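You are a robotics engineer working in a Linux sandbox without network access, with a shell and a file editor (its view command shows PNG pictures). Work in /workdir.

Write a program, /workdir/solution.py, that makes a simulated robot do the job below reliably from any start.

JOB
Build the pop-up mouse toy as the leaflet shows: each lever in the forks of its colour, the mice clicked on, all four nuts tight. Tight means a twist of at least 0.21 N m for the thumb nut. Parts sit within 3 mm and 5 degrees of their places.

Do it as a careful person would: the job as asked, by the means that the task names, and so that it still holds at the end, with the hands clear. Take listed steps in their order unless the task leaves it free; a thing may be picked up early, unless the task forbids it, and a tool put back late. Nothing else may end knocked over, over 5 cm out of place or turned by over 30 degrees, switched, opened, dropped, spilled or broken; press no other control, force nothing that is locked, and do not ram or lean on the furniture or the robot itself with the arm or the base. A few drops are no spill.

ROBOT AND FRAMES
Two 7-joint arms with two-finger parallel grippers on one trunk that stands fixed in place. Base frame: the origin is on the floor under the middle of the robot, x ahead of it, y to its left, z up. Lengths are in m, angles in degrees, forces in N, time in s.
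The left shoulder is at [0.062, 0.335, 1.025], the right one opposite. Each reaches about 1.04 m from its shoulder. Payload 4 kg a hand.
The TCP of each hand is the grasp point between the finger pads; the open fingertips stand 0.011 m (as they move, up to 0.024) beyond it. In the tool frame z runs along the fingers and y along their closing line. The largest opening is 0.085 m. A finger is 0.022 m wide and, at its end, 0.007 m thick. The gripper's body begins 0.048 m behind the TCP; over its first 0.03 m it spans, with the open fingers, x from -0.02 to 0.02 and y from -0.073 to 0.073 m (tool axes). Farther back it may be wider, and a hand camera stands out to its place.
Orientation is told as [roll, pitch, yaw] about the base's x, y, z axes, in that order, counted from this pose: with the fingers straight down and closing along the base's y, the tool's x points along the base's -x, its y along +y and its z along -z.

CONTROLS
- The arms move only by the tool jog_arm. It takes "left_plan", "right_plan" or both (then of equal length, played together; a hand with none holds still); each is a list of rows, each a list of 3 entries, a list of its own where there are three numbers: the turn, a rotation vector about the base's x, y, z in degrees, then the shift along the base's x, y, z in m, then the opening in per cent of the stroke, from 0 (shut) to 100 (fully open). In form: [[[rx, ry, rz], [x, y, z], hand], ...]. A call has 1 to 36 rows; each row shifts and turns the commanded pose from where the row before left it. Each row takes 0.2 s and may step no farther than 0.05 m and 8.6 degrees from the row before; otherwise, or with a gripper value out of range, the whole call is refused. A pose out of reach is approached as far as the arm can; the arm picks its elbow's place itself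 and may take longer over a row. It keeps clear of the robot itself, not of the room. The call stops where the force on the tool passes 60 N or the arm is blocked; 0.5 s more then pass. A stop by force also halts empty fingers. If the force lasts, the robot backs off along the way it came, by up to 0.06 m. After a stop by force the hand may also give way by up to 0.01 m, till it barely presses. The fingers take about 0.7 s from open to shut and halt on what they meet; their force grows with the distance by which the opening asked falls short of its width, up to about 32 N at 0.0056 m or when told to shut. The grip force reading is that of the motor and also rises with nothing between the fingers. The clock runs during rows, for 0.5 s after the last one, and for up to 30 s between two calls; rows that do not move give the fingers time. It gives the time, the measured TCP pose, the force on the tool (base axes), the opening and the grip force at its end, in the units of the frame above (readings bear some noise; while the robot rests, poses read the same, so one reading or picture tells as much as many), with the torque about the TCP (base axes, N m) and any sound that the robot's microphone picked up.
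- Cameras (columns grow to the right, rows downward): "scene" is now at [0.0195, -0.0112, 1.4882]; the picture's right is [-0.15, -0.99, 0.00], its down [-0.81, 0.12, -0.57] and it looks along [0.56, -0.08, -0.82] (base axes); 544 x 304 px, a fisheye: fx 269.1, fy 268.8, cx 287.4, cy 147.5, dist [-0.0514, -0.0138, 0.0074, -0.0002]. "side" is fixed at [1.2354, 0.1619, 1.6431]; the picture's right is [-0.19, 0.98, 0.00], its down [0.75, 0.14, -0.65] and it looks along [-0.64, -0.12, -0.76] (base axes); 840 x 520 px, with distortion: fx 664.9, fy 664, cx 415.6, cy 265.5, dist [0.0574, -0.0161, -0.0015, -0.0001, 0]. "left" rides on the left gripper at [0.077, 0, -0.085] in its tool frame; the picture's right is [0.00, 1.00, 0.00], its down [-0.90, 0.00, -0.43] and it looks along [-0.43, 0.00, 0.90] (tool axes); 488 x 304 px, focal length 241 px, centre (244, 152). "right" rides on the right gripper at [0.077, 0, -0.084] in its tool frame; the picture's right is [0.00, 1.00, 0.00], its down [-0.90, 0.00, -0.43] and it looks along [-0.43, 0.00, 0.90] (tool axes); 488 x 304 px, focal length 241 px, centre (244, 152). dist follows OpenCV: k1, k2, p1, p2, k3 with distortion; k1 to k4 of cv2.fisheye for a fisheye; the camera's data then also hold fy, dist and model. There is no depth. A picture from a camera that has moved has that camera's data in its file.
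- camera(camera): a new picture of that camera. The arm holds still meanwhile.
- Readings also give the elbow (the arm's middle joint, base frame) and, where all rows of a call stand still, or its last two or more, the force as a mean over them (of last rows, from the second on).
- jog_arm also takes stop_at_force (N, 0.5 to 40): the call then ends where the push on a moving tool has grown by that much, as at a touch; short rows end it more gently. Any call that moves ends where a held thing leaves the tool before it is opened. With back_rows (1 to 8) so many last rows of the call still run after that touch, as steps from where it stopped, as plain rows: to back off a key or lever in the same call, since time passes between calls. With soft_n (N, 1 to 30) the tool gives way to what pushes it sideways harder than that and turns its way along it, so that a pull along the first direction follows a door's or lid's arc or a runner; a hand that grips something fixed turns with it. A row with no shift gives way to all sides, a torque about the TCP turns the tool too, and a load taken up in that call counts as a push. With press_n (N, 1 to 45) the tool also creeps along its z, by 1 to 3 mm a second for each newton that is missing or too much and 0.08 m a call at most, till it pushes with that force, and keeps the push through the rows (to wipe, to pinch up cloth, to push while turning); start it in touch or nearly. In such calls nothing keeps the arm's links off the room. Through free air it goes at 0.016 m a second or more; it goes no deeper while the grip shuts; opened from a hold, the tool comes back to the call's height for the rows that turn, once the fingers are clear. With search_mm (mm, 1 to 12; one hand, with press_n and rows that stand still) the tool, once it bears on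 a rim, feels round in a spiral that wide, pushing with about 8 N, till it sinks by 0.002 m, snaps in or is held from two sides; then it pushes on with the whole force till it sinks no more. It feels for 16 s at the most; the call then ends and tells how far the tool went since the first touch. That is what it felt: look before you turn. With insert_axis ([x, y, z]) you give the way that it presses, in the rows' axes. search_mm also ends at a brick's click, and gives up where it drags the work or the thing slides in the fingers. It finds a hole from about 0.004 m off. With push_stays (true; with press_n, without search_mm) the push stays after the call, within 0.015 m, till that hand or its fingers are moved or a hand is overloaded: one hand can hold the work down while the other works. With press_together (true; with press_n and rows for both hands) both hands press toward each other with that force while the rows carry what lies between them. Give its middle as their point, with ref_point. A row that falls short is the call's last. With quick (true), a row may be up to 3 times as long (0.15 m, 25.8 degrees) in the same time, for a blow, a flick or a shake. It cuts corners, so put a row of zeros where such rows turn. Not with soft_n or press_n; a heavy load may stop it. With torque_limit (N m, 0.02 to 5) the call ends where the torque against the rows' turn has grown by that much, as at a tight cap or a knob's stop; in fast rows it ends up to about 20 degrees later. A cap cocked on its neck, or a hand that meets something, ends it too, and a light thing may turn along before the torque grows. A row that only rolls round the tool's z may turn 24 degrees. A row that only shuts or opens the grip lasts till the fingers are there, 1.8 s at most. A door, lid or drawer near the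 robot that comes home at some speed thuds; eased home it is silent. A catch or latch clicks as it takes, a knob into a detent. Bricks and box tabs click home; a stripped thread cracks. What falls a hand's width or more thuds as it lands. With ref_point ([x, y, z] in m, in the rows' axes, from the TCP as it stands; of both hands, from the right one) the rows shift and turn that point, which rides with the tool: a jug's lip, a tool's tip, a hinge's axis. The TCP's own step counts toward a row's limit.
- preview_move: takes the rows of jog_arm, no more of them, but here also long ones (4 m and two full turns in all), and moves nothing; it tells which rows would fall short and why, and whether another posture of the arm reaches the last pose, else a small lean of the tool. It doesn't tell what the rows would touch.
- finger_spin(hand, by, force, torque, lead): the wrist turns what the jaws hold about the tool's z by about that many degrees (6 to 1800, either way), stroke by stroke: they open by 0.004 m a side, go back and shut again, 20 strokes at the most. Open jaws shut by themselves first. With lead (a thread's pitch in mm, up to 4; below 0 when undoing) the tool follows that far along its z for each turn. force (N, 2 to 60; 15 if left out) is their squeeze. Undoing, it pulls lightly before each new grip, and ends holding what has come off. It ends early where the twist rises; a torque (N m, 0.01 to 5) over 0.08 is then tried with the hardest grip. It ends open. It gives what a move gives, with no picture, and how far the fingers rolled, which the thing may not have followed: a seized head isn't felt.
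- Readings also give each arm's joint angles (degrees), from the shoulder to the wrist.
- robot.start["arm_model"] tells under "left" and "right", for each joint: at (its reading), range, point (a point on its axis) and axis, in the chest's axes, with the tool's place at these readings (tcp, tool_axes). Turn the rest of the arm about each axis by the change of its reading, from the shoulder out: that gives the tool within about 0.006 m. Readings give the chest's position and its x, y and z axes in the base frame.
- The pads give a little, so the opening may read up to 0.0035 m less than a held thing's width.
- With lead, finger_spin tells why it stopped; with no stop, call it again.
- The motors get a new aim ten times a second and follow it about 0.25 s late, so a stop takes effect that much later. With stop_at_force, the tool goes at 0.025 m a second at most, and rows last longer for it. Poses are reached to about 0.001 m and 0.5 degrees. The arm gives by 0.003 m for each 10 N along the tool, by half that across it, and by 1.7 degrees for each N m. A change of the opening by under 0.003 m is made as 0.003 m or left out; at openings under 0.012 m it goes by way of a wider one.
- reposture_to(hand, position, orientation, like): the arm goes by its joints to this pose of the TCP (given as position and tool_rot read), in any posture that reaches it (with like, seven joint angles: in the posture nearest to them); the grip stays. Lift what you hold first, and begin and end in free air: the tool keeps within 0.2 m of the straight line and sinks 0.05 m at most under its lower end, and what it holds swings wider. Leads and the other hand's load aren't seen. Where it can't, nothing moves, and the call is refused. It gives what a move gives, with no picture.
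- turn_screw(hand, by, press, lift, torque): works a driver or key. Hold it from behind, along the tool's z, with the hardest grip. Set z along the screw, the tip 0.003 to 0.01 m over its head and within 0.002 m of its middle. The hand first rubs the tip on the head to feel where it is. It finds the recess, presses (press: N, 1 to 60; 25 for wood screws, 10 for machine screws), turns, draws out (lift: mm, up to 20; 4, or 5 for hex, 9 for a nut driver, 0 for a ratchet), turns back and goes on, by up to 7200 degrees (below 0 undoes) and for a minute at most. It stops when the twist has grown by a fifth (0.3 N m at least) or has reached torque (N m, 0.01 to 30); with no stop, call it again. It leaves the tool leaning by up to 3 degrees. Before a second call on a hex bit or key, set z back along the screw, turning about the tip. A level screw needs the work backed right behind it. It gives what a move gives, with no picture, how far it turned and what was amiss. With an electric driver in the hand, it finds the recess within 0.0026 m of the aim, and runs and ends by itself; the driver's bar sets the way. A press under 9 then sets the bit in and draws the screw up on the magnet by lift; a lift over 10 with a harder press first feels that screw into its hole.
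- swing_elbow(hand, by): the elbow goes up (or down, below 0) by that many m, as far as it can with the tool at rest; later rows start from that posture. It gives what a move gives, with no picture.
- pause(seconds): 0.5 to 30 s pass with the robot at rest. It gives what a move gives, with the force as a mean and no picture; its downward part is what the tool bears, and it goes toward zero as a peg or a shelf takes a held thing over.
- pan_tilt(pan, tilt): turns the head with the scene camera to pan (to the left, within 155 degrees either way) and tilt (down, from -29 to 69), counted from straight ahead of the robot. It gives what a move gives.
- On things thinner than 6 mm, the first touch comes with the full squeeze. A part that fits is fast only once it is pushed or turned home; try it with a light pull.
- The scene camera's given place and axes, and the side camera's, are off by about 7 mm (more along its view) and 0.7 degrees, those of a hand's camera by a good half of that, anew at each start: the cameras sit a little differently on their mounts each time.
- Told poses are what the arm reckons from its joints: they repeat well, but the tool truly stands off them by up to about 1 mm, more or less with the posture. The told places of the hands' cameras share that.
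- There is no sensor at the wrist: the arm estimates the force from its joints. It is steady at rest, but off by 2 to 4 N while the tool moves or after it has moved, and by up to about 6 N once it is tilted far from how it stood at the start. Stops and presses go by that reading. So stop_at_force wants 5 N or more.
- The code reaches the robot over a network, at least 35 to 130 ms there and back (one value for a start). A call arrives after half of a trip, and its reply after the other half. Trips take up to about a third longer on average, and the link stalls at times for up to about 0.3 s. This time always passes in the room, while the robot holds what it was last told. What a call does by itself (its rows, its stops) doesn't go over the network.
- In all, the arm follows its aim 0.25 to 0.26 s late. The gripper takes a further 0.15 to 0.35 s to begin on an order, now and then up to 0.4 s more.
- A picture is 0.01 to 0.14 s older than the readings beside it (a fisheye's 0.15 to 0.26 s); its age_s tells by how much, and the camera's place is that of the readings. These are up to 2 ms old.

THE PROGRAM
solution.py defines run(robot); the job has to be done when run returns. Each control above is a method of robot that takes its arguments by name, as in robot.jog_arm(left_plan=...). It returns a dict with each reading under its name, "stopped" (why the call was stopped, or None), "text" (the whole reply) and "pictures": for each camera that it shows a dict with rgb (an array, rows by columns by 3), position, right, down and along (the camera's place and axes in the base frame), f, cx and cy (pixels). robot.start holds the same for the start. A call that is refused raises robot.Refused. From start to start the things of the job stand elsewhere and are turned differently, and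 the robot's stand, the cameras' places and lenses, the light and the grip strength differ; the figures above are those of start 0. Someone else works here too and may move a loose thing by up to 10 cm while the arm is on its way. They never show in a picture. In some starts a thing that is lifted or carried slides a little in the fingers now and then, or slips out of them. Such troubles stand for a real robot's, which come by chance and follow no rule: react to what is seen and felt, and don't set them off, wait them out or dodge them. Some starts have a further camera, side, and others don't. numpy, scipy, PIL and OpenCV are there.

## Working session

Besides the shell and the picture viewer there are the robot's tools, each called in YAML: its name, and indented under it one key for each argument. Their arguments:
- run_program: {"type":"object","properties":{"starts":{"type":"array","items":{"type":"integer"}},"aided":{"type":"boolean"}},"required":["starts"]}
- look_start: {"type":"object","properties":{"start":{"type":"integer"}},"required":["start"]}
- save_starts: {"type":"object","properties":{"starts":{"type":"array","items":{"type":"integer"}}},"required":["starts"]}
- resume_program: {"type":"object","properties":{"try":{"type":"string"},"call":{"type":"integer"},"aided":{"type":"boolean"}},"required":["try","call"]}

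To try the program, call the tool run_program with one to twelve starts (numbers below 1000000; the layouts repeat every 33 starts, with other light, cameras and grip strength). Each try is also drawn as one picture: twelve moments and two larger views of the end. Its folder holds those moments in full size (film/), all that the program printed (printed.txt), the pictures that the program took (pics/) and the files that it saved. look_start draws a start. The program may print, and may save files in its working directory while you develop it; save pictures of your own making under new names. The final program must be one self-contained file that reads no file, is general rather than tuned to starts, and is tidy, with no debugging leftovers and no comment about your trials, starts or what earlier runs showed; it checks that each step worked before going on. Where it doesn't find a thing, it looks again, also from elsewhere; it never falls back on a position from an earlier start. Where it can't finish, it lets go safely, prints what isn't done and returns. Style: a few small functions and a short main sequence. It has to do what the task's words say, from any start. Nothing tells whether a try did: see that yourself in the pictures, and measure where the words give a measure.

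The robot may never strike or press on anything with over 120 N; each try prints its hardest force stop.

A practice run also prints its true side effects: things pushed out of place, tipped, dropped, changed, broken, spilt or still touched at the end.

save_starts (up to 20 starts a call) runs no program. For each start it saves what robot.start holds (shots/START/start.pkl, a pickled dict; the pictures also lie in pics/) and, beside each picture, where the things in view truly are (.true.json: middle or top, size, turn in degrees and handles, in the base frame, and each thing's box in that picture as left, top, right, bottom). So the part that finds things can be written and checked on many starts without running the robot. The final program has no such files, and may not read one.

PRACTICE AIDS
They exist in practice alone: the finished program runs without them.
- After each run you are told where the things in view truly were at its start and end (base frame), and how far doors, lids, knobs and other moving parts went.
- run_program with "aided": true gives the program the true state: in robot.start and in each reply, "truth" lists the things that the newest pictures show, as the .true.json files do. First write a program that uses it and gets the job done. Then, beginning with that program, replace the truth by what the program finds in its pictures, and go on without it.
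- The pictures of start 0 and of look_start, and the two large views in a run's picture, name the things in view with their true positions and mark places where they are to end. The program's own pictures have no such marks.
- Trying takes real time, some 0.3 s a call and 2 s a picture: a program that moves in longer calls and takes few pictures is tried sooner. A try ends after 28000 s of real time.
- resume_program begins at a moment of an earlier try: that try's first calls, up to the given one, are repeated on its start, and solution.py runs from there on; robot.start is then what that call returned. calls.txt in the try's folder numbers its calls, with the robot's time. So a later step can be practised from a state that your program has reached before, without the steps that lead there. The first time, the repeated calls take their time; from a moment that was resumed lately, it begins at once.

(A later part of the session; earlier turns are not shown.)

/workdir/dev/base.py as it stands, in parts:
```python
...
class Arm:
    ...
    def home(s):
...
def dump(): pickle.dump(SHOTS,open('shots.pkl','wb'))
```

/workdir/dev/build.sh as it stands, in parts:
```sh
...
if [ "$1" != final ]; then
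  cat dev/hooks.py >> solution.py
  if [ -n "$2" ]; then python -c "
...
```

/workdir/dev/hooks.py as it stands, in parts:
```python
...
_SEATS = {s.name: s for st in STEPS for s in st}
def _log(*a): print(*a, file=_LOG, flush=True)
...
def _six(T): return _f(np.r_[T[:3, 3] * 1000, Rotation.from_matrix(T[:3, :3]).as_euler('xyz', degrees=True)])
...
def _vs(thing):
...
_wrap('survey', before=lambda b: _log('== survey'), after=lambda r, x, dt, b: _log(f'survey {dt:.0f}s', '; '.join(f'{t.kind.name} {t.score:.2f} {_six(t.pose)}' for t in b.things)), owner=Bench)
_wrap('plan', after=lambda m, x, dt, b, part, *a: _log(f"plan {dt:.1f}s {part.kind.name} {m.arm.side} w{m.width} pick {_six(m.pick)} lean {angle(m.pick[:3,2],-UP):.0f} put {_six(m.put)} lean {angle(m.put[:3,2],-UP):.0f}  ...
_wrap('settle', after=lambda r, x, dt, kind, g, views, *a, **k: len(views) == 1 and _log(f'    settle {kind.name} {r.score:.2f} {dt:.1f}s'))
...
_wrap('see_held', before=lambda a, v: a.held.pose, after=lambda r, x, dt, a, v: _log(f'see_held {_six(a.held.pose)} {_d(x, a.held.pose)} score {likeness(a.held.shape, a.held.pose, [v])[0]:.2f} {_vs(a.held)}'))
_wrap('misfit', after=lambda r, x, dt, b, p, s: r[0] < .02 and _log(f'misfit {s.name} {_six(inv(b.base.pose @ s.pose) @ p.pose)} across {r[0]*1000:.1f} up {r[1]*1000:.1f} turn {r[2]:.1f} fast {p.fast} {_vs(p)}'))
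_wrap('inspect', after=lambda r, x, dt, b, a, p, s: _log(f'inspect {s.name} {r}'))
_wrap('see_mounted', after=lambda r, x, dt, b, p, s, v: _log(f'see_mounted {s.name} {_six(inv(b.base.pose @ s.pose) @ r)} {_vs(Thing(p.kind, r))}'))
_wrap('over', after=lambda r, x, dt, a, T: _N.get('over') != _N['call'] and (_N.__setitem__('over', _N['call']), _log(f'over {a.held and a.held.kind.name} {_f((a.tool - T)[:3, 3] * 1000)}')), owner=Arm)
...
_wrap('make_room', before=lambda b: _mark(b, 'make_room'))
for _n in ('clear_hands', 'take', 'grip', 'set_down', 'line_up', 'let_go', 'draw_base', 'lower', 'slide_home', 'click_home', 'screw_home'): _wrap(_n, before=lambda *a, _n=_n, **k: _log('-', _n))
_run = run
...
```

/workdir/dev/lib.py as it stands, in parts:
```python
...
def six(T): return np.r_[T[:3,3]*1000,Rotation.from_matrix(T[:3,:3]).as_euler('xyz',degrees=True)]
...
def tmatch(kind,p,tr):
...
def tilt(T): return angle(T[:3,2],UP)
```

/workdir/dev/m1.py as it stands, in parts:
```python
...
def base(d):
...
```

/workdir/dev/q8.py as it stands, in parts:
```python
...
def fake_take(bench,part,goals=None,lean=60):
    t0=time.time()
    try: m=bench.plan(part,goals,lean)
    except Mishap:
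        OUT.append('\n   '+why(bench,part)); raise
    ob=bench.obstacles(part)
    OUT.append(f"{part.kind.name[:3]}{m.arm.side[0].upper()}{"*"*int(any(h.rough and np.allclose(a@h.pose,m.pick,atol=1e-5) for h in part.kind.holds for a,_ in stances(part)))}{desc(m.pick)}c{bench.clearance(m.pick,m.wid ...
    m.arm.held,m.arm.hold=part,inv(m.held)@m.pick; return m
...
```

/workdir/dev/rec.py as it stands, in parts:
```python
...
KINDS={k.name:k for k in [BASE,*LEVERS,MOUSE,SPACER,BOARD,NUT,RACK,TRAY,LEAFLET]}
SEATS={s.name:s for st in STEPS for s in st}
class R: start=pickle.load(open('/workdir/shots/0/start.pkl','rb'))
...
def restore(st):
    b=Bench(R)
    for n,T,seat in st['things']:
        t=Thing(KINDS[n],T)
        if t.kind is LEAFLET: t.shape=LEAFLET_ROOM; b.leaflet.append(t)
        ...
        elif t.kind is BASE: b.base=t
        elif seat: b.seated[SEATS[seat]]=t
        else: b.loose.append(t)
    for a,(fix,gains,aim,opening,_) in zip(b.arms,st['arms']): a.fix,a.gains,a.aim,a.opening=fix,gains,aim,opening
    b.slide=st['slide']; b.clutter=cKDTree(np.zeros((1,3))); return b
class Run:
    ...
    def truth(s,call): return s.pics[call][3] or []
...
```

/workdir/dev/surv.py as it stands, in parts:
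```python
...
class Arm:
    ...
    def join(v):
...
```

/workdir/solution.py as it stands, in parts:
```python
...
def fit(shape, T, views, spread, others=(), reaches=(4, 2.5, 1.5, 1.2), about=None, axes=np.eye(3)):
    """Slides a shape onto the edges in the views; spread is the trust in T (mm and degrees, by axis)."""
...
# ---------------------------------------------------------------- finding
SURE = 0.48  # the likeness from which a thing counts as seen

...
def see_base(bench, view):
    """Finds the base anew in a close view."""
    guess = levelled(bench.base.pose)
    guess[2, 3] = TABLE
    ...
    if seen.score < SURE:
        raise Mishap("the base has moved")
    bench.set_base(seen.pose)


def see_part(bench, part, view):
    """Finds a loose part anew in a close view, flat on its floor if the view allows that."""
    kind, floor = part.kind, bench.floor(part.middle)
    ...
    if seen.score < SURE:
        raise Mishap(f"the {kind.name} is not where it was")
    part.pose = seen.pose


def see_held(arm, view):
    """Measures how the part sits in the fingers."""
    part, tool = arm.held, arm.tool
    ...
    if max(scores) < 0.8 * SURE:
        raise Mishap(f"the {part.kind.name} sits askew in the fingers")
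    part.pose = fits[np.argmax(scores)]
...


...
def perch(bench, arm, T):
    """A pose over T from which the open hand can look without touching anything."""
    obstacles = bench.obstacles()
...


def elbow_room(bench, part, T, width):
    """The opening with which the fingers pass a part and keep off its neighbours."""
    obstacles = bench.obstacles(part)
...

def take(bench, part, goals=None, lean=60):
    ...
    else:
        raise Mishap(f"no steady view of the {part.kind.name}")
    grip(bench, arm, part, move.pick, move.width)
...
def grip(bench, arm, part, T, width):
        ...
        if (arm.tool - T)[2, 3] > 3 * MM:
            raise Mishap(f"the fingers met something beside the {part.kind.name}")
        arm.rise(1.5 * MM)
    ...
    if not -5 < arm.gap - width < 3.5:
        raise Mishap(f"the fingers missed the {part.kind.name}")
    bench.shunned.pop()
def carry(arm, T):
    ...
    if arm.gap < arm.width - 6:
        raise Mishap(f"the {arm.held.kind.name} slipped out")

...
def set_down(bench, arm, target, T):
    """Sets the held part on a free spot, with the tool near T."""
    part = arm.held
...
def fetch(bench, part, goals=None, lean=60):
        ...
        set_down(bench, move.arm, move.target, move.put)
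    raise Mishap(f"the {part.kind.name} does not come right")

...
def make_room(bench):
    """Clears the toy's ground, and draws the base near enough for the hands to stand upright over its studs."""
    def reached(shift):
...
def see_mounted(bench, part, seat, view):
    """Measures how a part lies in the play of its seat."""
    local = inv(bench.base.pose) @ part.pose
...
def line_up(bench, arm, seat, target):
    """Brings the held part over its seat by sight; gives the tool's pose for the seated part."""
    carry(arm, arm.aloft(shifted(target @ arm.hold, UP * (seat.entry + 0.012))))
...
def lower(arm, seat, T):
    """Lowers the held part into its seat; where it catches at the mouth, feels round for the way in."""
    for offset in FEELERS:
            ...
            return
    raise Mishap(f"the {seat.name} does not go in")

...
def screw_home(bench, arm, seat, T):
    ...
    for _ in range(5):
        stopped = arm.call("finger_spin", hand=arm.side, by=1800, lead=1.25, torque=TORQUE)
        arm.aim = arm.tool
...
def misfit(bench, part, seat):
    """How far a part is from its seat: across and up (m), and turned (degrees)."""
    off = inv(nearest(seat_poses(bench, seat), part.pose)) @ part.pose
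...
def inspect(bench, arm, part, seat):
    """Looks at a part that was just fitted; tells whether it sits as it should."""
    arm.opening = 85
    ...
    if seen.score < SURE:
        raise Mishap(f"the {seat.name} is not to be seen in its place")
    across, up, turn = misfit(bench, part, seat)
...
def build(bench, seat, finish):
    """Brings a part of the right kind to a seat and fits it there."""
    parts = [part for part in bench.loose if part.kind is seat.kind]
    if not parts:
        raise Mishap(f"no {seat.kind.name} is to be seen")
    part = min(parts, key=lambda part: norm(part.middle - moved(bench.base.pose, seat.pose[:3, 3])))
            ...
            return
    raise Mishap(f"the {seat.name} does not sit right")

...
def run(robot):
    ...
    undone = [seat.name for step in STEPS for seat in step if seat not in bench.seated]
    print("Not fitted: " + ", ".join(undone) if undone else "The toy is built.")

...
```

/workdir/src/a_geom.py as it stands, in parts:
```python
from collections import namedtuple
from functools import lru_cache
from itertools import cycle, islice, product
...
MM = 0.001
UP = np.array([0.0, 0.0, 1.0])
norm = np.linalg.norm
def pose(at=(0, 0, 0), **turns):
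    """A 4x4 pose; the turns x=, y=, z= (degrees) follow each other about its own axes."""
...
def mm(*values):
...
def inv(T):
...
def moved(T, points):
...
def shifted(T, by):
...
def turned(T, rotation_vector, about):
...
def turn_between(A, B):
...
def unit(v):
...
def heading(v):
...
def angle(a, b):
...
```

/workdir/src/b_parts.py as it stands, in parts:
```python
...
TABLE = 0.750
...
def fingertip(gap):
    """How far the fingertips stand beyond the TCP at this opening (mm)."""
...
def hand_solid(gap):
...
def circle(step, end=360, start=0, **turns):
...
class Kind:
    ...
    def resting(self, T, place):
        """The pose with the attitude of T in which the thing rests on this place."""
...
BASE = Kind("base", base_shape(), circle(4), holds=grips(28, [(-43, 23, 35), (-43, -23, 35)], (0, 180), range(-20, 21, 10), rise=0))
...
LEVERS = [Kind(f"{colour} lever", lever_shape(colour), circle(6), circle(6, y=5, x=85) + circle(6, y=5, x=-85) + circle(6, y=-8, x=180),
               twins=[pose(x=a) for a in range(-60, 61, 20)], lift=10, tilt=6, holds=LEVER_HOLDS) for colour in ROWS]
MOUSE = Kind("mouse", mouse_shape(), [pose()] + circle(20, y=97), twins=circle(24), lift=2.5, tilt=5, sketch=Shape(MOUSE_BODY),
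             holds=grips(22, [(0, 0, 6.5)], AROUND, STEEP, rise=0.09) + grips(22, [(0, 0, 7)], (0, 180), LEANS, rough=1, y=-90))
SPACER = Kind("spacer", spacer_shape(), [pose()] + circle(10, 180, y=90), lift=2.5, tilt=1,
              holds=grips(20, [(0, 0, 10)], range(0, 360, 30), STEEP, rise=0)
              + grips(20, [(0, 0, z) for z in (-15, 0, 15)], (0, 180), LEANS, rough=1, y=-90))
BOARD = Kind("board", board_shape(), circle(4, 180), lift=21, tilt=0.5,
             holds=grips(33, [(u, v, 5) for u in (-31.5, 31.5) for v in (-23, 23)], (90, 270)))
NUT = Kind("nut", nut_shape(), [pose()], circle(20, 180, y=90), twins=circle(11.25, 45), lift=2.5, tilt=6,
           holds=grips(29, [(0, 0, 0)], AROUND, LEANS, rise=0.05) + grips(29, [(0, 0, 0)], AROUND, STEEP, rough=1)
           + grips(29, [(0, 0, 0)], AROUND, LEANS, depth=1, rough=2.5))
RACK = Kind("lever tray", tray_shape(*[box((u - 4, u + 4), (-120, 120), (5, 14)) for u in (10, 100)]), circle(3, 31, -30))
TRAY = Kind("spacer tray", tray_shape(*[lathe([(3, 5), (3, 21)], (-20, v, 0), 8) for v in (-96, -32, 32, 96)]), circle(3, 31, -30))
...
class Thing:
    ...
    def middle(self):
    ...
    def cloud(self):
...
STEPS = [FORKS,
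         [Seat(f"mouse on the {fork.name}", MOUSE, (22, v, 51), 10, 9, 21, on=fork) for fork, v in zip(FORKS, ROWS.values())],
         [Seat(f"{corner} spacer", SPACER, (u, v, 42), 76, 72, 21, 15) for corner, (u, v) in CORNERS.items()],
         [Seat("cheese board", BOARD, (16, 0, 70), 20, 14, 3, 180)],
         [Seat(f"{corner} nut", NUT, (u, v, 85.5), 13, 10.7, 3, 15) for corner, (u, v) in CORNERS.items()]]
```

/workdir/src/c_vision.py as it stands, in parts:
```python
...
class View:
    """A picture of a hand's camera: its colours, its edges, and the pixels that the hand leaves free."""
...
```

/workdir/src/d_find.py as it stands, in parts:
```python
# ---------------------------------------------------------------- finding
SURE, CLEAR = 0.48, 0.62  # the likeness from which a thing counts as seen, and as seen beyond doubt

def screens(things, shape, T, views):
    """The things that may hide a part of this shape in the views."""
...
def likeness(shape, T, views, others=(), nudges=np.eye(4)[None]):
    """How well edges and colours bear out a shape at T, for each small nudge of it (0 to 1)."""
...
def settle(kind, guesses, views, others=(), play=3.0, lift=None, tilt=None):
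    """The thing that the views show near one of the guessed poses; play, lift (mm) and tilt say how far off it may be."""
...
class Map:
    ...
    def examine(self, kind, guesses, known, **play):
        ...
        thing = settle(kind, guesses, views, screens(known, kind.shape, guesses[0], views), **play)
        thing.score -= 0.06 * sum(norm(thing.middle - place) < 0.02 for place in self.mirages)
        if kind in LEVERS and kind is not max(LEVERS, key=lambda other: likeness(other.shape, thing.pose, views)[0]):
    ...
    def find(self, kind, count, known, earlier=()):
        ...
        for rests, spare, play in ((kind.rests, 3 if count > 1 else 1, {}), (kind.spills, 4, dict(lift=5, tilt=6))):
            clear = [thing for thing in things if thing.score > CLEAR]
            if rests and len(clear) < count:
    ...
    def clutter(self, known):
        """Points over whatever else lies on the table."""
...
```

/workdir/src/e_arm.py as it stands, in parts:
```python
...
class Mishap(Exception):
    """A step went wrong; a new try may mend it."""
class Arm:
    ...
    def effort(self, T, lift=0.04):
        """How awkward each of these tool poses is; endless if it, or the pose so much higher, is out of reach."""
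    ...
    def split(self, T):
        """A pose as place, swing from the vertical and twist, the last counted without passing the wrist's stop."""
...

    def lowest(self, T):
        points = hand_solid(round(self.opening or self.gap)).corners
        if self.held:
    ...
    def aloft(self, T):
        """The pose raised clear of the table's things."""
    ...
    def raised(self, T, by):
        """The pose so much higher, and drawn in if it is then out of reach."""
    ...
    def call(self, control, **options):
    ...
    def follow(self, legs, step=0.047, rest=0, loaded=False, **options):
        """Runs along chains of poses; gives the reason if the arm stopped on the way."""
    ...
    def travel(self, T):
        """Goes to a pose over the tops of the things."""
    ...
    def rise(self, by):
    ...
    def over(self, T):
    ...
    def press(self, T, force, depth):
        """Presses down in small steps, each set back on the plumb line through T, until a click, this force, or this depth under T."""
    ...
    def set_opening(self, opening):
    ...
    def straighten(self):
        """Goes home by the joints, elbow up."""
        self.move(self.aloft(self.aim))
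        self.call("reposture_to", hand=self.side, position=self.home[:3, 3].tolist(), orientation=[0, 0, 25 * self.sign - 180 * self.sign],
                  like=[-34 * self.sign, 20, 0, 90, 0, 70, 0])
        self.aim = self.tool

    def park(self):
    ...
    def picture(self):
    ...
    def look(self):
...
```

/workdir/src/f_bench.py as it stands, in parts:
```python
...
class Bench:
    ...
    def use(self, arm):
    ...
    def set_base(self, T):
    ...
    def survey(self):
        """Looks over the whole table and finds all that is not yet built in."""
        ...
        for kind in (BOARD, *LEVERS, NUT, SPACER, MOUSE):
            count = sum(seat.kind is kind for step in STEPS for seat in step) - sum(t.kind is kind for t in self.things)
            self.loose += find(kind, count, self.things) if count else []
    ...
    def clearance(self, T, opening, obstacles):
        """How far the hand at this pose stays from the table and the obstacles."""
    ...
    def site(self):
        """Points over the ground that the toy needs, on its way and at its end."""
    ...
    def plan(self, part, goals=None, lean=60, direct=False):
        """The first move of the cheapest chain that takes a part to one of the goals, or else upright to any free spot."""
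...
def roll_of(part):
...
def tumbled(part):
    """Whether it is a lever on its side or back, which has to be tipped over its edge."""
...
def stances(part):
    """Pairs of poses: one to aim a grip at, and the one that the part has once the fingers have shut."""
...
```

```bash
cd /workdir && python3 - <<'E'
def sub(f,a,b,n=1):
    s=open(f).read(); assert s.count(a)>=1,(f,a); assert n==0 or s.count(a)==n,(f,a,s.count(a)); open(f,'w').write(s.replace(a,b))
f='src/d_find.py'
sub(f,'''SURE, CLEAR = 0.48, 0.62  # the likeness from which a thing counts as seen, and as seen beyond doubt''','''SURE = 0.48  # the likeness from which a thing counts as seen''')
sub(f,'thing.score > CLEAR]','thing.score > (0.52 if kind is MOUSE else 0.62)]')
sub(f,'''        thing.score -= 0.06 * sum(''','''        thing.score -= 0.02 * bool(play) + 0.06 * sum(''')
E
cat > src/g_job.py <<'E'


# ---------------------------------------------------------------- looking closely
def levelled(T):
    return pose(T[:3, 3], z=heading(T[:3, 0]))


def see_base(bench, view):
    """Finds the base anew in a close view."""
    guess = levelled(bench.base.pose)
    guess[2, 3] = TABLE
    guesses = [turned(guess, UP * turn, view.tool[:3, 3]) for turn in (0, -2.5, 2.5)]
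    seen = settle(BASE, guesses, [view], bench.screens(bench.base, view), play=2)
    if seen.score < SURE:
        raise Mishap("the base has moved")
    bench.set_base(seen.pose)


def see_part(bench, part, view):
    """Finds a loose part anew in a close view, flat on its floor if the view allows that."""
    kind, others = part.kind, bench.screens(part, view)
    floor, bottom = bench.floor(part.middle), part.cloud[:, 2].min()
    ground = np.r_[part.middle[:2], floor if bottom < floor + 7 * MM else bottom]
    seen = settle(kind, [part.pose] + [kind.resting(T, ground) for T in kind.rests if kind is MOUSE], [view], others, lift=1)
    flat = kind.resting(levelled(seen.pose) if seen.tilt < 9 else seen.pose, np.r_[seen.middle[:2], floor])
    if abs((flat - seen.pose)[2, 3]) < 4 * MM:
        sight = seen.middle - view.eye
        flat = shifted(flat, sight * [1, 1, 0] * (flat - seen.pose)[2, 3] / sight[2])
        flat = fit(kind.shape, flat, [view], (3, 3, 0.1, 0.3, 0.3, 5), others, (2, 1.5, 1.2))
        score = likeness(kind.shape, flat, [view], others)[0]
        if score > seen.score - 0.03:
            seen = Thing(kind, flat, score)
    if seen.score < SURE:
        bench.mirages.append(part.middle)
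        raise Mishap(f"the {kind.name} is not where it was")
    part.pose = seen.pose


def see_held(arm, view):
    """Measures how the part sits in the fingers."""
    part, tool = arm.held, arm.tool
    about, axes = moved(tool, mm(0, 0, 18)), tool[:3, :3]
    spins = (0, -10, 10, -20, 20, -30, 30) if part.kind is MOUSE else (0,)
    starts = [shifted(turned(part.pose @ pose(z=spin), axes[:, 1] * pitch, about), -UP * sag * MM)
              for sag, pitch, spin in product((0, 3, 6), (0, -6, 6), spins)]
    fits = [fit(part.shape, T, [view], (1, 0.5, 1, 0.7, 1.5, 4 if part.kind is MOUSE else 0.7), about=about, axes=axes) for T in starts]
    scores = [likeness(part.shape, T, [view])[0] - 0.02 * (k > 0) for k, T in enumerate(fits)]
    if max(scores) < 0.8 * SURE:
        raise Mishap(f"the {part.kind.name} sits askew in the fingers")
    part.pose = fits[np.argmax(scores)]
    arm.hold = inv(part.pose) @ tool


def see_mounted(bench, part, seat, view):
    """Measures how a part lies in the play of its seat."""
    local = inv(bench.base.pose) @ part.pose
    guess = bench.base.pose @ pose(np.r_[local[:2, 3], seat.pose[2, 3]], z=heading(local[:3, 0]))
    part.pose = fit(part.shape, guess, [view], (1, 1, 0.02, 0.02, 0.02, 2), bench.screens(part, view), (2, 1.5, 1.2), axes=guess[:3, :3])


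# ---------------------------------------------------------------- taking and setting down
def perch(bench, arm, T):
    """A pose over T from which the open hand can look without touching anything."""
    obstacles = bench.obstacles()
    for height in np.arange(0.05, 0.15, 0.01):
        P = arm.raised(T, height)
        if bench.clearance(P, 85, obstacles) > 0.012 - 1e-6 or height > 0.135:
            return P


def elbow_room(bench, part, T, width):
    """The opening with which the fingers pass a part and keep off its neighbours."""
    obstacles = bench.obstacles(part)
    room = min(bench.clearance(T, width + 6, obstacles), 3 * MM) - 0.3 * MM
    openings = range(width + 6, width + (7 if part is bench.base else 15), 2)
    return max(opening for opening in openings if bench.clearance(T, opening, obstacles) > room)


def approach(bench, part, *wishes):
    """Looks at a part from over the place of the grip, until the planned move holds good."""
    move = bench.plan(part, *wishes)
    for _ in range(4):
        arm, aimed = move.arm, move.pick
        bench.use(arm)
        arm.opening = 85
        bench.shunned.append(aimed)
        arm.travel(perch(bench, arm, aimed))
        see_part(bench, part, arm.look())
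        bench.shunned.pop()
        move = bench.plan(part, *wishes)
        if move.arm is arm and norm((move.pick - aimed)[:3, 3]) < 0.025 and norm(turn_between(aimed, move.pick)) < 35:
            return move
    raise Mishap(f"no steady view of the {part.kind.name}")


def descend(bench, arm, part, T, opening):
    """Brings the fingers down beside a part."""
    bench.shunned.append(T)
    arm.opening = opening
    arm.move(arm.raised(T, max((arm.aim - T)[2, 3], 0.03)), rest=3)
    arm.move(shifted(T, UP * 0.025), step=0.02)
    if arm.move(T, step=0.004, stop_at_force=7):
        if arm.over(T) > 3 * MM:
            raise Mishap(f"the fingers met something beside the {part.kind.name}")
        arm.rise(1.5 * MM)


def grip(bench, arm, part, T, width):
    arm.width = width
    descend(bench, arm, part, T, elbow_room(bench, part, T, width))
    arm.set_opening(0)
    if not -5 < arm.gap - width < 3.5:
        raise Mishap(f"the fingers missed the {part.kind.name}")
    bench.shunned.pop()


def nudge(bench, arm, part, move):
    descend(bench, arm, part, move.pick, 0)
    arm.move(move.put, step=0.003, stop_at_force=7)
    arm.move(shifted(arm.aim, 3 * MM * unit((move.pick - move.put)[:3, 3])))
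    arm.rise(0.035)
    part.pose = move.target


def carry(arm, T):
    arm.travel(T)
    if arm.gap < arm.width - 6:
        raise Mishap(f"the {arm.held.kind.name} slipped out")


def let_go(bench, arm):
    part, arm.held = arm.held, None
    arm.set_opening(elbow_room(bench, part, arm.tool, arm.width))
    back = arm.aim @ pose(mm(0, 0, -12))
    arm.follow([[back], [arm.raised(back, 0.023)]], step=0.012, rest=1)


def set_down(bench, arm, target, T):
    """Sets the held part on a free spot, with the tool near T."""
    part = arm.held
    T = shifted(T, UP * (bench.floor(target[:3, 3]) + 0.3 * MM - arm.lowest(T, arm.width + 4)))
    carry(arm, arm.raised(T, 0.03))
    if arm.move(T, step=0.003, stop_at_force=6):
        arm.rise(1 * MM)
    let_go(bench, arm)
    part.pose = target


def fetch(bench, part, *wishes):
    """Takes a part with a hold that suits a goal; first frees it, or changes the hold on the table, if need be."""
    for _ in range(7):
        move = approach(bench, part, *wishes)
        arm = move.arm
        if not move.width:
            nudge(bench, arm, part, move)
            continue
        grip(bench, arm, part, move.pick, move.width)
        arm.held, arm.hold, arm.origin, arm.clicked = part, inv(move.held) @ move.pick, move.pick, False
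        if move.final:
            return move
        set_down(bench, arm, move.target, move.put)
    raise Mishap(f"the {part.kind.name} does not come right")


def put_aside(bench, part):
    move = fetch(bench, part)
    set_down(bench, move.arm, move.target, move.put)
    if part.tilt > 20:
        raise Mishap(f"the {part.kind.name} has been tipped over and is to be found anew")


# ---------------------------------------------------------------- the steps of the leaflet
TORQUE = 0.3  # N m, for the nuts
FEELERS = [moved(turn, mm(r, 0, 0)) for r, step in ((0, 360), (1.5, 60), (2.9, 30)) for turn in circle(step)]


def nearest(poses, T):
    return min(poses, key=lambda P: norm(P - T))


def seat_poses(bench, seat):
    place = bench.seated[seat.on].pose @ inv(seat.on.pose) if seat.on in bench.seated else bench.base.pose
    return [place @ seat.pose @ turn for turn in seat.turns]


def misfit(bench, part, seat):
    """How far a part is from its seat: across and up (m), and turned (degrees)."""
    off = inv(nearest(seat_poses(bench, seat), part.pose)) @ part.pose
    lean = angle(off[:3, 2], UP)
    return norm(off[:2, 3]), off[2, 3], min(lean, 180 - lean) if seat.kind in (SPACER, NUT) else norm(turn_between(np.eye(4), off))


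def threaded(bench, part, seat):
    """Whether a part is on this seat already, if not yet home."""
    across, up, _ = misfit(bench, part, seat)
    return part.kind is seat.kind and part.tilt < 25 and across < (0.015 if part.fast else 0.006) and -0.007 < up < seat.entry


def make_room(bench):
    """Clears the toy's ground, and draws the base near enough for the hands to stand upright over its studs."""
    def reached(shift):
        def easy(seat, arms):
            tools = np.array([shifted(T, shift + UP * seat.entry) for T in seat_poses(bench, seat)])[:, None] @ seat.kind.tools
            tools = tools[angle(tools[..., :3, 2], -UP) < 3]
            return min(arm.effort(tools, 0.035).min() for arm in arms) < 1.8
        return bench.seated or all(easy(seat, bench.arms) for seat in STEPS[4]) and easy(STEPS[3][0], bench.arms[1:])

    shifts = [mm(-x, 0, 0) for x in (0, *range(10, 190, 5))]
    bench.slide = next((shift for shift in shifts if reached(shift + mm(8, 0, 0) * shift.any())), shifts[-1])
    for part in sorted(bench.loose, key=lambda part: -part.middle[2]):
        near = bench.site().query(part.cloud[:, :2])[0].min() < (0.004 if part.kind in LEVERS else 0.018)
        behind = moved(inv(bench.base.pose), part.middle)[0] > 0.07 and bench.slide[0] < -0.02
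        if near and not behind and part.kind is not BOARD and not any(threaded(bench, part, seat) for seat in SEATS):
            put_aside(bench, part)
    if bench.slide.any():
        draw_base(bench)


def draw_base(bench):
    move = bench.plan(bench.base, [shifted(bench.base.pose, bench.slide)], direct=True)
    arm, hold = move.arm, inv(bench.base.pose) @ move.pick
    bench.use(arm)
    arm.opening = 85
    arm.travel(arm.aloft(move.pick))
    see_base(bench, arm.look())
    grip(bench, arm, bench.base, bench.base.pose @ hold, move.width)
    arm.move(shifted(arm.aim, bench.slide), step=0.008, rest=1, loaded=True)
    arm.move(arm.tool, rest=1, loaded=True)
    bench.set_base(levelled(arm.tool @ inv(hold)))
    arm.set_opening(move.width + 6)
    arm.move(arm.aloft(arm.aim), step=0.02)
    arm.set_opening(85)
    see_base(bench, arm.look())
    bench.slide = np.zeros(3)


def line_up(bench, arm, seat, target):
    """Brings the held part over its seat by sight; gives the tool's pose for the seated part."""
    carry(arm, arm.aloft(shifted(target @ arm.hold, UP * (seat.entry + 0.012))))
    for _ in range(3):
        view = arm.look()
        see_held(arm, view)
        see_base(bench, view)
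        if seat.on:
            see_mounted(bench, bench.seated[seat.on], seat.on, view)
        T = nearest(seat_poses(bench, seat), target) @ arm.hold
        hover = shifted(T, UP * (seat.entry + 0.012))
        if norm((hover - arm.tool)[:3, 3]) < 0.012:
            break
        if arm.move(hover, step=0.02, rest=1):
            raise Mishap(f"the {seat.name} was lost over its seat")
    return T


def lower(arm, seat, T):
    """Lowers the held part into its seat; where it catches at the mouth, feels round for the way in."""
    for offset in FEELERS:
        arm.move(shifted(T, offset + UP * (seat.entry + 0.004)), step=0.01, rest=1)
        arm.move(shifted(T, offset + UP * max(seat.entry - 0.02, -2 * MM)), step=0.0015, stop_at_force=6)
        if arm.gap < arm.width - 6:
            raise Mishap(f"the {seat.name} slipped out")
        if arm.over(T) < seat.bite:
            return shifted(T, offset)
    raise Mishap(f"the {seat.name} does not go in")


def slide_home(bench, arm, seat, T):
    """Slides a part down its seat; where it sticks, a little aside and harder."""
    for force, offset in zip(range(7, 28, 3), FEELERS):
        if arm.over(T) > 2 * MM:
            arm.move(shifted(T, offset / 2 + UP * (arm.over(T) + MM)))
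            arm.move(shifted(T, offset / 2 - UP * MM), step=0.003, stop_at_force=force)
    arm.move(arm.tool, loaded=True)
    let_go(bench, arm)


def click_home(bench, arm, seat, T):
    """Pushes a mouse on until it clicks; what the grip cannot push, the shut fingertips do."""
    part = arm.held
    arm.move(shifted(T, UP * arm.over(T)), step=0.002, rest=1)
    if not part.fast:
        arm.press(T, 35, 3 * MM)
    nose = moved(T @ inv(arm.hold), mm(0, 0, 27.5))
    let_go(bench, arm)
    if not part.fast and not arm.clicked:
        T = shifted(T, nose - moved(T, mm(0, 0, fingertip(0))))
        arm.set_opening(0)
        arm.move(shifted(T, UP * 0.012), step=0.01, rest=1)
        arm.press(T, 47, 4 * MM)
        part.fast = abs(arm.over(T)) < 2.5 * MM
        arm.rise(3 * MM)
        arm.set_opening(30)
        arm.rise(0.01)
    part.fast |= arm.clicked


def screw_home(bench, arm, seat, T):
    """Spins a nut down until it is tight. The strokes may drag the base a little."""
    def spin(by, **limit):
        stopped = arm.call("finger_spin", hand=arm.side, by=by, lead=1.25 * np.sign(by), **limit)
        arm.aim = arm.tool
        return stopped or ""

    part, start = arm.held, arm.tool
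    if part.fast:
        spin(-540)
    for _ in range(5):
        stopped = spin(1800, torque=TORQUE)
        if stopped or arm.over(T) < -3 * MM:
            break
    part.fast, arm.held = "torque" in stopped, None
    bench.set_base(shifted(bench.base.pose, (arm.tool - start)[:3, 3] * [1, 1, 0]))
    arm.set_opening(arm.width + 12)
    arm.rise(0.035)


def inspect(bench, arm, part, seat):
    """Looks at a part that was just fitted; tells whether it sits as it should."""
    arm.opening = 85
    arm.move(perch(bench, arm, shifted(arm.aim, -UP * 0.035)), rest=3)
    view = arm.look()
    see_base(bench, view)
    part.pose = nearest(seat_poses(bench, seat), part.pose)
    guesses = [shifted(part.pose, UP * k * seat.entry) for k in ((0,) if part.fast else (0, 0.5, 1))]
    seen = settle(part.kind, guesses, [view], bench.screens(part, view), play=1.5, lift=0.3 if part.fast and part.kind is MOUSE else 1.5)
    if seen.score < SURE:
        part.fast = False
        raise Mishap(f"the {seat.name} is not to be seen in its place")
    part.pose = seen.pose
    across, up, turn = misfit(bench, part, seat)
    if part.kind is NUT:
        good = part.fast and up < 3.5 * MM
    else:
        good = max(across, up) < 3 * MM and turn < 3.5 and (part.fast or part.kind is not MOUSE)
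    if good:
        see_mounted(bench, part, seat, view)
    return good


def build(bench, seat, finish):
    """Brings a part of the right kind to a seat and fits it there."""
    parts = [part for part in bench.loose if part.kind is seat.kind]
    if not parts:
        raise Mishap(f"no {seat.kind.name} is to be seen")
    part = min(parts, key=lambda part: norm(part.middle - moved(bench.base.pose, seat.pose[:3, 3])))
    if tumbled(part) or part.kind is MOUSE and part.tilt > 30:
        put_aside(bench, part)
    for _ in range(3):
        goals = seat_poses(bench, seat)
        mending = part.kind in (MOUSE, SPACER, NUT) and threaded(bench, part, seat)
        move = fetch(bench, part, [nearest(goals, part.pose)] if mending else goals, seat.lean, mending)
        arm, T = move.arm, move.put
        if not mending:
            T = lower(arm, seat, line_up(bench, arm, seat, move.target))
        arm.origin = None
        finish(bench, arm, seat, T)
        if inspect(bench, arm, part, seat):
            bench.loose.remove(part)
            bench.seated[seat] = part
            return
    raise Mishap(f"the {seat.name} does not sit right")


def assemble(bench):
    make_room(bench)
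    for step, finish in zip(STEPS, (slide_home, click_home, slide_home, slide_home, screw_home)):
        for seat in step:
            if seat not in bench.seated:
                build(bench, seat, finish)


def clear_hands(bench):
    """Puts back what a hand still carries, and takes both hands home."""
    for arm in sorted(bench.arms, key=lambda arm: -norm(arm.aim - arm.home)):
        origin, arm.origin = arm.origin, None
        if arm.held and origin is not None and arm.gap > arm.width - 6:
            with suppress(Mishap):
                set_down(bench, arm, origin @ inv(arm.hold), origin)
        arm.held = None
        arm.set_opening(max(arm.opening, arm.gap + 6))
        arm.straighten()


def run(robot):
    bench, setbacks = Bench(robot), Counter()
    while len(bench.seated) < len(SEATS) and setbacks[len(bench.seated)] < 8:
        try:
            clear_hands(bench)
            bench.survey()
            assemble(bench)
        except (Mishap, robot.Refused) as trouble:
            setbacks[len(bench.seated)] += 1
            print(f"Looking over the table again: {trouble}.")
    clear_hands(bench)
    undone = [seat.name for seat in SEATS if seat not in bench.seated]
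    print("Not fitted: " + ", ".join(undone) if undone else "The toy is built.")
E
python3 - <<'E'
def sub(f,a,b,n=1):
    s=open(f).read(); assert s.count(a)>=1,(f,a); assert n==0 or s.count(a)==n,(f,a,s.count(a)); open(f,'w').write(s.replace(a,b))
sub('src/a_geom.py','from collections import namedtuple\n','from collections import Counter, namedtuple\nfrom contextlib import suppress\n')
open('src/b_parts.py','a').write('SEATS = [seat for step in STEPS for seat in step]\n')
sub('src/f_bench.py','for step in STEPS for seat in step) - sum','for seat in SEATS) - sum')
sub('src/e_arm.py','''    def lowest(self, T):
        points = hand_solid(round(self.opening or self.gap)).corners''','''    def lowest(self, T, opening=0):
        points = hand_solid(round(opening or self.opening or self.gap)).corners''')
f='dev/hooks.py'
sub(f,"lambda r, x, dt, b, p, s, v: _log(f'see_mounted {s.name} {_six(inv(b.base.pose @ s.pose) @ r)} {_vs(Thing(p.kind, r))}')","lambda r, x, dt, b, p, s, v: _log(f'see_mounted {s.name} {_six(inv(b.base.pose @ s.pose) @ p.pose)} {_vs(p)}')")
sub(f,"'take', 'grip'","'approach', 'nudge', 'grip'")
sub(f,"lambda m, x, dt, b, part, *a:","lambda m, x, dt, b, part, *a, **k:")
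sub(f,"lambda r, x, dt, b, p, s: r[0] < .02 and","lambda r, x, dt, b, p, s: r[0] < .02 and p.kind is s.kind and")
sub('dev/rec.py',"SEATS={s.name:s for st in STEPS for s in st}","SEAT={s.name:s for s in SEATS}")
sub('dev/rec.py',"b.seated[SEATS[seat]]","b.seated[SEAT[seat]]")
sub('dev/rec.py',"    b.slide=st['slide']","    for t in b.seated.values(): t.fast=t.kind in(MOUSE,NUT)\n    b.slide=st['slide']")
E
grep -n "_SEATS\[" dev/hooks.py | head -2; dev/build.sh; python -m pyflakes solution.py 2>/dev/null | head
```

```text
38:        elif seat: b.seated[_SEATS[seat]] = t
1598 solution.py
```

```bash
cd /workdir && python3 - <<'E'
def sub(f,a,b,n=1):
    s=open(f).read(); assert s.count(a)>=1,(f,a); assert n==0 or s.count(a)==n,(f,a,s.count(a)); open(f,'w').write(s.replace(a,b))
sub('src/e_arm.py','''        self.call("reposture_to", hand=self.side, position=self.home[:3, 3].tolist(), orientation=[0, 0, 25 * self.sign - 180 * self.sign],
                  like=[-34 * self.sign, 20, 0, 90, 0, 70, 0])
        self.aim = self.tool
''','''        with suppress(self.robot.Refused):
            self.call("reposture_to", hand=self.side, position=self.home[:3, 3].tolist(), orientation=[0, 0, -155 * self.sign],
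                      like=[-34 * self.sign, 20, 0, 90, 0, 70, 0])
        self.aim = self.tool
        with suppress(Mishap):
            self.park()
''')
sub('dev/hooks.py',"        elif seat: b.seated[_SEATS[seat]] = t","        elif seat: b.seated[_SEATS[seat]] = t; t.fast = t.kind in (MOUSE, NUT)")
E
cat >> dev/rec.py <<'E'
def sweep_views(r,end):
    """The 18 views of the survey that ended at or before call `end`."""
    calls=[c for c in sorted(r.pics) if c<=end and c not in r.looks][-18:]; V=[]
    vs=[e for e in r.rec if e[0]=='view']
    for c in calls:
        p=r.picture(c); e=[e for e in vs if e[1]>=c and np.allclose(e[7],p['position'])][0]
        V.append(View(p,e[5],e[6],e[3],round(e[4])))
    return V
def offline_survey(r,call,before=None):
    b=restore(r.states[before or call][0]); V=sweep_views(r,call)
    b.arms[0].sweep=lambda s:V; b.arms[1].sweep=lambda s:[]; b.use=lambda a:0
    b.survey(); return b,V
def alltruth(r,call):
    T={}
    for c in [c for c in sorted(r.pics) if c<=call][-18:]:
        for t in r.truth(c): T[t['name'],tuple(t['centre'])]=t
    return list(T.values())
def report(b,tr):
    o=[]
    for th in b.loose:
        t,d=tmatch(th.kind,th.middle,tr)
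        o.append(f"{th.kind.name[:3]} {th.score:.2f}"+('?' if not t else (f" !{d*1000:.0f}mm" if d>.004 else '')+(f" !z{(th.middle[2]-t['centre'][2])*1000:.0f}" if abs(th.middle[2]-t['centre'][2])>.004 else '')+(f" !t{th.tilt:.0f}/{t['tilt']}" if abs(th.tilt-t['tilt'])>6 else f" t{th.tilt:.0f}"*int(th.tilt>10))))
    return '; '.join(o)
E
sed -i 's/^if __name__==.__main__.:$/def main():/' dev/rec.py; echo "if __name__=='__main__': main()" >> dev/rec.py
cat > dev/r2.py <<'E'
from rec import *
r=Run(sys.argv[1]); call=int(sys.argv[2]); t0=time.time(); b,V=offline_survey(r,call,int(sys.argv[3]) if len(sys.argv)>3 else None)
print(f'{time.time()-t0:.0f}s',report(b,alltruth(r,call)))
pickle.dump(([(t.kind.name,t.pose,t.score) for t in b.things],b.clutter.data),open(f'/workdir/dev/worldx.pkl','wb'))
for p in b.loose:
    if tumbled(p):
        print(six(p.pose),roll_of(p)); t0=time.time(); m=b.plan(p); print(m.arm.side,m.width,six(m.pick),six(m.put),six(m.target),time.time()-t0)
E
cat > dev/r3.py <<'E'
from rec import *
# see_base from disturbed guesses; see_held scores
rng=np.random.default_rng(1); out=[]
for run in sys.argv[1:]:
  r=Run(run)
  for c in list(r.looks)[::3]:
    tr=[t for t in r.truth(c) if t['name']=='toy base']
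    b,arm,v=r.look(c)
    if not tr or norm((arm.tool-b.base.pose)[:2,3])>.13 or tr[0]['tilt']: continue
    t=tr[0]; true=pose(np.r_[t['centre'][:2],TABLE],z=t['yaw']+90); b.set_base(true)
    b.set_base(shifted(turned(true,UP*rng.uniform(-4,4),arm.tool[:3,3]),np.r_[rng.uniform(-3,3,2)*MM,0]))
    o=b.screens(b.base,v); import lib; sc=[]
    try: see_base(b,v); e=norm(b.base.middle[:2]-t['centre'][:2])*1000; s=likeness(BASE.shape,b.base.pose,[v],o)[0]
    except Mishap: e,s=99,0
    out.append((e,s))
    if e>2.5: print(run,c,round(e,1),round(s,2))
out=np.array(out); print(len(out),np.percentile(out[:,0],[50,90,100]),np.percentile(out[:,1],[0,10,50]))
E
cd dev; export OMP_NUM_THREADS=1 OPENBLAS_NUM_THREADS=1; python r2.py 016_start134 111 60 & python r3.py 016_start132 016_start137 016_start135; wait
```

```text
41 [0.72 1.11 1.5 ] [0.54 0.58 0.68]
123s boa 0.92; gre 0.68 t172; blu 0.73; whi 0.71; nut 0.74; nut 0.71 !71mm !z-7; nut 0.70; nut 0.70 !149mm; spa 0.80; spa 0.79; spa 0.78; spa 0.74; mou 0.66 !t99/90; mou 0.63 t101; mou 0.58 t101; mou 0.58
[552.21 521.88 770.65 179.77  -8.12 167.5 ] 179.76734713074708
left 12 [ 518.24  529.41  795.82 -180.      8.12  -12.5 ] [504.41 468.03 796.99 135.23   0.   -60.  ] [ 511.21  428.08  782.79 -135.23    0.    120.  ] 0.35695385932922363
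```

```bash
cd /workdir/dev && cat > r4.py <<'E'
# dry run of the planner
from rec import *
import lib
def world(s):
    if '_' in s:
        r=Run(s); k=min(r.states); b=restore(r.states[k][0]); b.clutter=cKDTree(r.states[k][1] if len(r.states[k][1]) else np.zeros((1,3)))
    else:
        th,cl=pickle.load(open(f'/workdir/dev/world{s}.pkl','rb')); b=restore(dict(things=[(n,T,None) for n,T,_ in th],arms=[],slide=np.zeros(3))); b.clutter=cKDTree(cl)
    for a in b.arms: a.aim=a.home
    return b
def desc(T): return f"({T[0,3]:.2f},{T[1,3]:.2f} l{angle(T[:3,2],-UP):.0f})"
def f_approach(b,p,*w):
    t0=time.time(); m=b.plan(p,*w); ob=b.obstacles(p)
    rough=any(h.rough and np.allclose(a@h.pose,m.pick,atol=1e-5) for h in p.kind.holds for a,_ in stances(p))
    c=b.clearance(m.pick,m.width and m.width+6,ob)*1000
    if not m.width: OUT.append(f"SHOVE {p.kind.name} {desc(m.pick)} by {((m.put-m.pick)[:3,3]*1000).round()} tip z{(moved(m.pick,mm(0,0,24))[2]-TABLE)*1000:.0f} c{c:.0f} [{time.time()-t0:.0f}s]")
    elif rough or c<3 or os.environ.get('V'): OUT.append(f"{p.kind.name[:3]}{'*'*rough}{desc(m.pick)}c{c:.0f}")
    N[0]+=1; return m
def f_nudge(b,a,p,m): p.pose=m.target
def f_down(b,arm,target,T):
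    p=arm.held; real=T@inv(arm.hold); p.pose=target if tilt(target)<30 else p.kind.resting(real,np.r_[moved(real,p.shape.middle)[:2],b.floor(real[:3,3])]); arm.held=None
def f_draw(b):
    b.plan(b.base,[shifted(b.base.pose,b.slide)],direct=True); b.set_base(shifted(b.base.pose,b.slide)); OUT.append(f'DRAW{b.slide[0]:.3f}'); b.slide=np.zeros(3)
def f_inspect(b,arm,p,seat): p.pose=nearest(seat_poses(b,seat),LAST[0]); arm.held=None; return True
def f_line(b,arm,seat,target): LAST[0]=target
lib.approach,lib.nudge,lib.set_down,lib.draw_base,lib.inspect,lib.line_up=f_approach,f_nudge,f_down,f_draw,f_inspect,f_line
for n in('grip','lower','slide_home','click_home','screw_home'): setattr(lib,n,lambda *a:None)
LAST=[0]
for s in sys.argv[1:]:
    b=world(s); OUT=[]; N=[0]; t0=time.time()
    try: lib.assemble(b)
    except Mishap as e: OUT.append('FAIL '+str(e))
    print(s,N[0],f'{time.time()-t0:.0f}s',' '.join(OUT),flush=True)
E
export OMP_NUM_THREADS=1 OPENBLAS_NUM_THREADS=1; python r4.py 016_start13{2,3,4,5,6,7} 100 101 104 > /tmp/o1 2>&1 & python r4.py 107 110 119 122 123 125 128 129 131 > /tmp/o2 2>&1; wait; cat /tmp/o1 /tmp/o2
```

```text
016_start132 22 20s nut*(0.56,-0.07 l2)c4 DRAW-0.045 red(0.76,0.28 l10)c3 nut*(0.50,-0.14 l1)c5 nut*(0.60,-0.20 l0)c5 nut*(0.57,0.24 l0)c6 nut*(0.55,-0.37 l1)c5
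016_start133 25 20s nut*(0.61,-0.03 l2)c5 nut*(0.56,0.05 l2)c4 DRAW-0.105 gre*(0.69,0.50 l12)c20 SHOVE mouse (0.57,0.32 l0) by [-16.  -3.   0.] tip z15 c3 [2s] mou(0.61,0.48 l40)c3 nut*(0.66,0.37 l0)c6 nut*(0.67,-0.15 l0)c6 nut*(0.66,0.44 l0)c6 nut*(0.65,-0.29 l3)c5
016_start134 22 35s gre(0.52,0.52 l15)c2 mou(0.42,0.16 l42)c3 mou(0.39,0.48 l40)c2 mou*(0.63,0.61 l0)c8 nut*(0.50,-0.20 l0)c6 nut*(0.43,-0.21 l6)c2 nut*(0.39,-0.27 l1)c4 nut*(0.54,-0.31 l3)c4
016_start135 22 31s nut*(0.46,-0.16 l1)c6 gre(0.45,0.43 l9)c2 whi(0.66,0.30 l10)c3 SHOVE mouse (0.42,0.30 l0) by [-16.  -3.   0.] tip z15 c3 [3s] mou(0.39,0.28 l30)c2 nut*(0.71,-0.16 l1)c5 nut*(0.49,-0.26 l4)c5 nut*(0.43,-0.12 l0)c6 nut*(0.39,-0.33 l1)c7
016_start136 22 27s nut*(0.48,-0.04 l1)c7 mou*(0.71,0.55 l0)c12 nut*(0.44,0.18 l0)c6 nut*(0.43,-0.09 l17)c3 nut*(0.46,-0.23 l1)c7 nut*(0.39,-0.27 l1)c6
016_start137 23 22s nut*(0.52,-0.17 l1)c6 mou*(0.76,0.09 l10)c9 mou(0.44,0.31 l40)c3 nut*(0.52,0.24 l0)c6 nut*(0.55,-0.31 l0)c7 nut*(0.48,0.10 l0)c6 nut*(0.47,-0.14 l2)c7
100 25 24s nut*(0.62,-0.03 l5)c6 nut*(0.57,0.05 l5)c4 DRAW-0.105 gre*(0.69,0.49 l9)c20 gre(0.60,-0.23 l20)c2 mou*(0.54,0.34 l50)c2 nut*(0.64,0.28 l0)c6 nut*(0.67,-0.15 l6)c3 nut*(0.65,0.44 l0)c6 nut*(0.65,-0.29 l6)c5
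101 23 15s gre(0.52,0.53 l15)c2 mou*(0.42,0.18 l0)c8 mou*(0.62,0.61 l0)c7 nut*(0.50,-0.20 l0)c6 nut*(0.43,-0.21 l7)c3 nut*(0.39,-0.27 l2)c5 nut*(0.54,-0.31 l3)c3
104 23 30s nut*(0.52,-0.18 l1)c7 mou*(0.76,0.08 l10)c7 nut*(0.52,0.24 l0)c6 nut*(0.55,-0.31 l1)c6 nut*(0.48,-0.08 l0)c6 nut*(0.47,-0.14 l1)c6
107 25 23s nut*(0.60,0.07 l1)c5 DRAW-0.120 gre*(0.74,0.65 l11)c9 mou*(0.67,0.59 l0)c10 nut*(0.62,0.34 l0)c6 nut*(0.69,-0.08 l2)c3 nut*(0.62,0.34 l0)c6 nut*(0.57,-0.34 l14)c4
110 22 24s DRAW-0.035 gre(0.69,0.41 l8)c2 blu(0.52,0.16 l14)c3 mou(0.47,0.02 l33)c2 mou(0.46,0.10 l42)c2 nut*(0.55,-0.23 l1)c3 nut*(0.52,0.18 l0)c6 nut(0.44,-0.26 l32)c2 nut*(0.52,0.18 l0)c6 nut*(0.54,-0.50 l21)c2 nut*(0.53,-0.55 l2)c5
119 25 44s nut*(0.57,-0.09 l2)c7 DRAW-0.040 red(0.76,0.28 l10)c2 whi(0.76,0.35 l10)c2 mou*(0.82,0.04 l30)c9 SHOVE mouse (0.51,0.33 l0) by [ 26. -15.   0.] tip z15 c3 [3s] nut*(0.51,-0.05 l4)c6 nut*(0.57,-0.30 l0)c6 nut*(0.57,0.24 l0)c5 nut*(0.68,-0.36 l0)c6
122 23 38s nut*(0.59,-0.15 l2)c4 DRAW-0.040 whi(0.76,0.30 l10)c2 mou(0.51,0.09 l30)c3 nut*(0.49,-0.22 l4)c3 nut*(0.56,-0.26 l0)c6 nut*(0.57,0.18 l0)c5 nut(0.92,-0.27 l37)c2 nut*(0.68,-0.41 l0)c6
123 12 20s nut*(0.51,-0.07 l4)c4 DRAW-0.015 SHOVE mouse (0.79,0.29 l15) by [19. 11.  0.] tip z15 c4 [2s] SHOVE mouse (0.82,0.28 l15) by [ 0. 16.  0.] tip z3 c4 [2s] SHOVE mouse (0.82,0.30 l15) by [ 0. 16.  0.] tip z3 c4 [2s] SHOVE mouse (0.82,0.31 l15) by [ 0. 16.  0.] tip z3 c4 [2s] SHOVE mouse (0.82,0.32 l15) by [ 0. 16.  0.] tip z3 c4 [2s] SHOVE mouse (0.82,0.33 l15) by [ 0. 16.  0.] tip z3 c4 [2s] SHOVE mouse (0.82,0.34 l15) by [ 0. 16.  0.] tip z3 c4 [2s] FAIL the mouse does not come right
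125 22 22s nut*(0.54,-0.11 l0)c7 gre*(0.45,0.15 l7)c7 nut*(0.49,-0.05 l0)c6 nut*(0.47,-0.11 l2)c7 nut*(0.48,-0.25 l7)c2 nut*(0.45,-0.32 l3)c3
128 7 13s SHOVE mouse (0.64,0.10 l15) by [22.  4.  0.] tip z3 c2 [3s] SHOVE mouse (0.71,0.10 l0) by [-16.   3.   0.] tip z1 c3 [2s] SHOVE mouse (0.70,0.11 l0) by [-16.  -3.   0.] tip z1 c3 [2s] SHOVE mouse (0.63,0.11 l15) by [16.  3.  0.] tip z11 c3 [2s] SHOVE mouse (0.70,0.11 l0) by [-16.  -3.   0.] tip z1 c3 [1s] SHOVE mouse (0.63,0.11 l15) by [16.  3.  0.] tip z11 c3 [2s] SHOVE mouse (0.70,0.11 l0) by [-16.  -3.   0.] tip z1 c3 [1s] FAIL the mouse does not come right
129 26 23s nut*(0.58,-0.16 l1)c5 nut*(0.59,-0.08 l3)c4 DRAW-0.100 gre*(0.82,0.42 l25)c3 whi(0.81,0.30 l10)c3 mou*(0.55,0.20 l6)c3 mou(0.54,0.31 l40)c3 SHOVE mouse (0.56,0.38 l0) by [ 26. -15.   0.] tip z14 c2 [1s] nut*(0.62,0.19 l0)c6 nut*(0.64,-0.42 l0)c6 nut*(0.59,-0.43 l3)c5 nut*(0.54,-0.49 l24)c4
131 26 41s nut*(0.56,-0.01 l2)c5 DRAW-0.075 gre*(0.77,0.56 l11)c13 mou*(0.59,0.55 l0)c8 nut*(0.65,0.45 l0)c6 nut*(0.55,-0.20 l18)c2 nut*(0.62,-0.17 l0)c6 nut*(0.62,0.34 l0)c6 nut*(0.60,-0.29 l1)c5
```

```bash
cd /workdir/dev && cat > plot.py <<'E'
from lib import *
COL={'red':(0,0,255),'green':(0,160,0),'blue':(255,0,0),'white':(150,150,150),'base':(0,100,160),'mouse':(200,0,200),'spacer':(0,140,255),'board':(0,200,200),'nut':(0,0,0),'lever':(120,120,0),'leaflet':(200,200,200)}
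def plot(b,lo=(.35,-.7),hi=(1.0,.7),k=900,extra=()):
    I=np.full((int((hi[0]-lo[0])*k),int((hi[1]-lo[1])*k),3),255,np.uint8)
    def put(P,c):
        i=((hi[0]-P[:,0])*k).astype(int); j=((hi[1]-P[:,1])*k).astype(int); ok=(i>=0)&(j>=0)&(i<I.shape[0])&(j<I.shape[1]); I[i[ok],j[ok]]=c
    for t in b.things:
        P=t.cloud
        if t.kind in(RACK,TRAY): put(P[P[:,2]>TABLE+.008],(120,120,0))
        else: put(P,COL[t.kind.name.split()[0]])
    put(b.clutter.data,(220,220,255))
    for P in extra: put(P,(0,255,0))
    return I
E
cat > /tmp/p.py <<'E'
import sys; sys.argv=['x']; sys.path.insert(0,'/workdir/dev')
from r4 import *
from plot import plot
cv2.imwrite('/tmp/a.png',np.hstack([plot(world(s),(.42,-.2),(.95,.55),800) for s in('123','128')]))
for s in('123','128'):
    b=world(s); print(six(b.base.pose),[(six(t.pose).round(),round(t.tilt)) for t in b.loose if t.kind is MOUSE])
E
python /tmp/p.py
```

```text
[668.86  50.49 749.25   0.19   0.18  -4.53] [(array([816., 288., 761., -97.,  16.,   7.]), 97), (array([496., 288., 761., -89.,  -0., 144.]), 89), (array([562., 564., 763., 122., -67., -11.]), 102), (array([568., 397., 755.,  -2.,   1.,  -2.]), 2)]
[648.73 -41.05 750.01  -0.06   0.15  -0.13] [(array([503., 185., 766., -99., -17.,  82.]), 98), (array([654.,  96., 760., 112.,  66., 128.]), 99), (array([ 653.,  373.,  768., -102.,  -30., -123.]), 100), (array([520., 297., 755.,   0.,   0.,  -0.]), 0)]
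```

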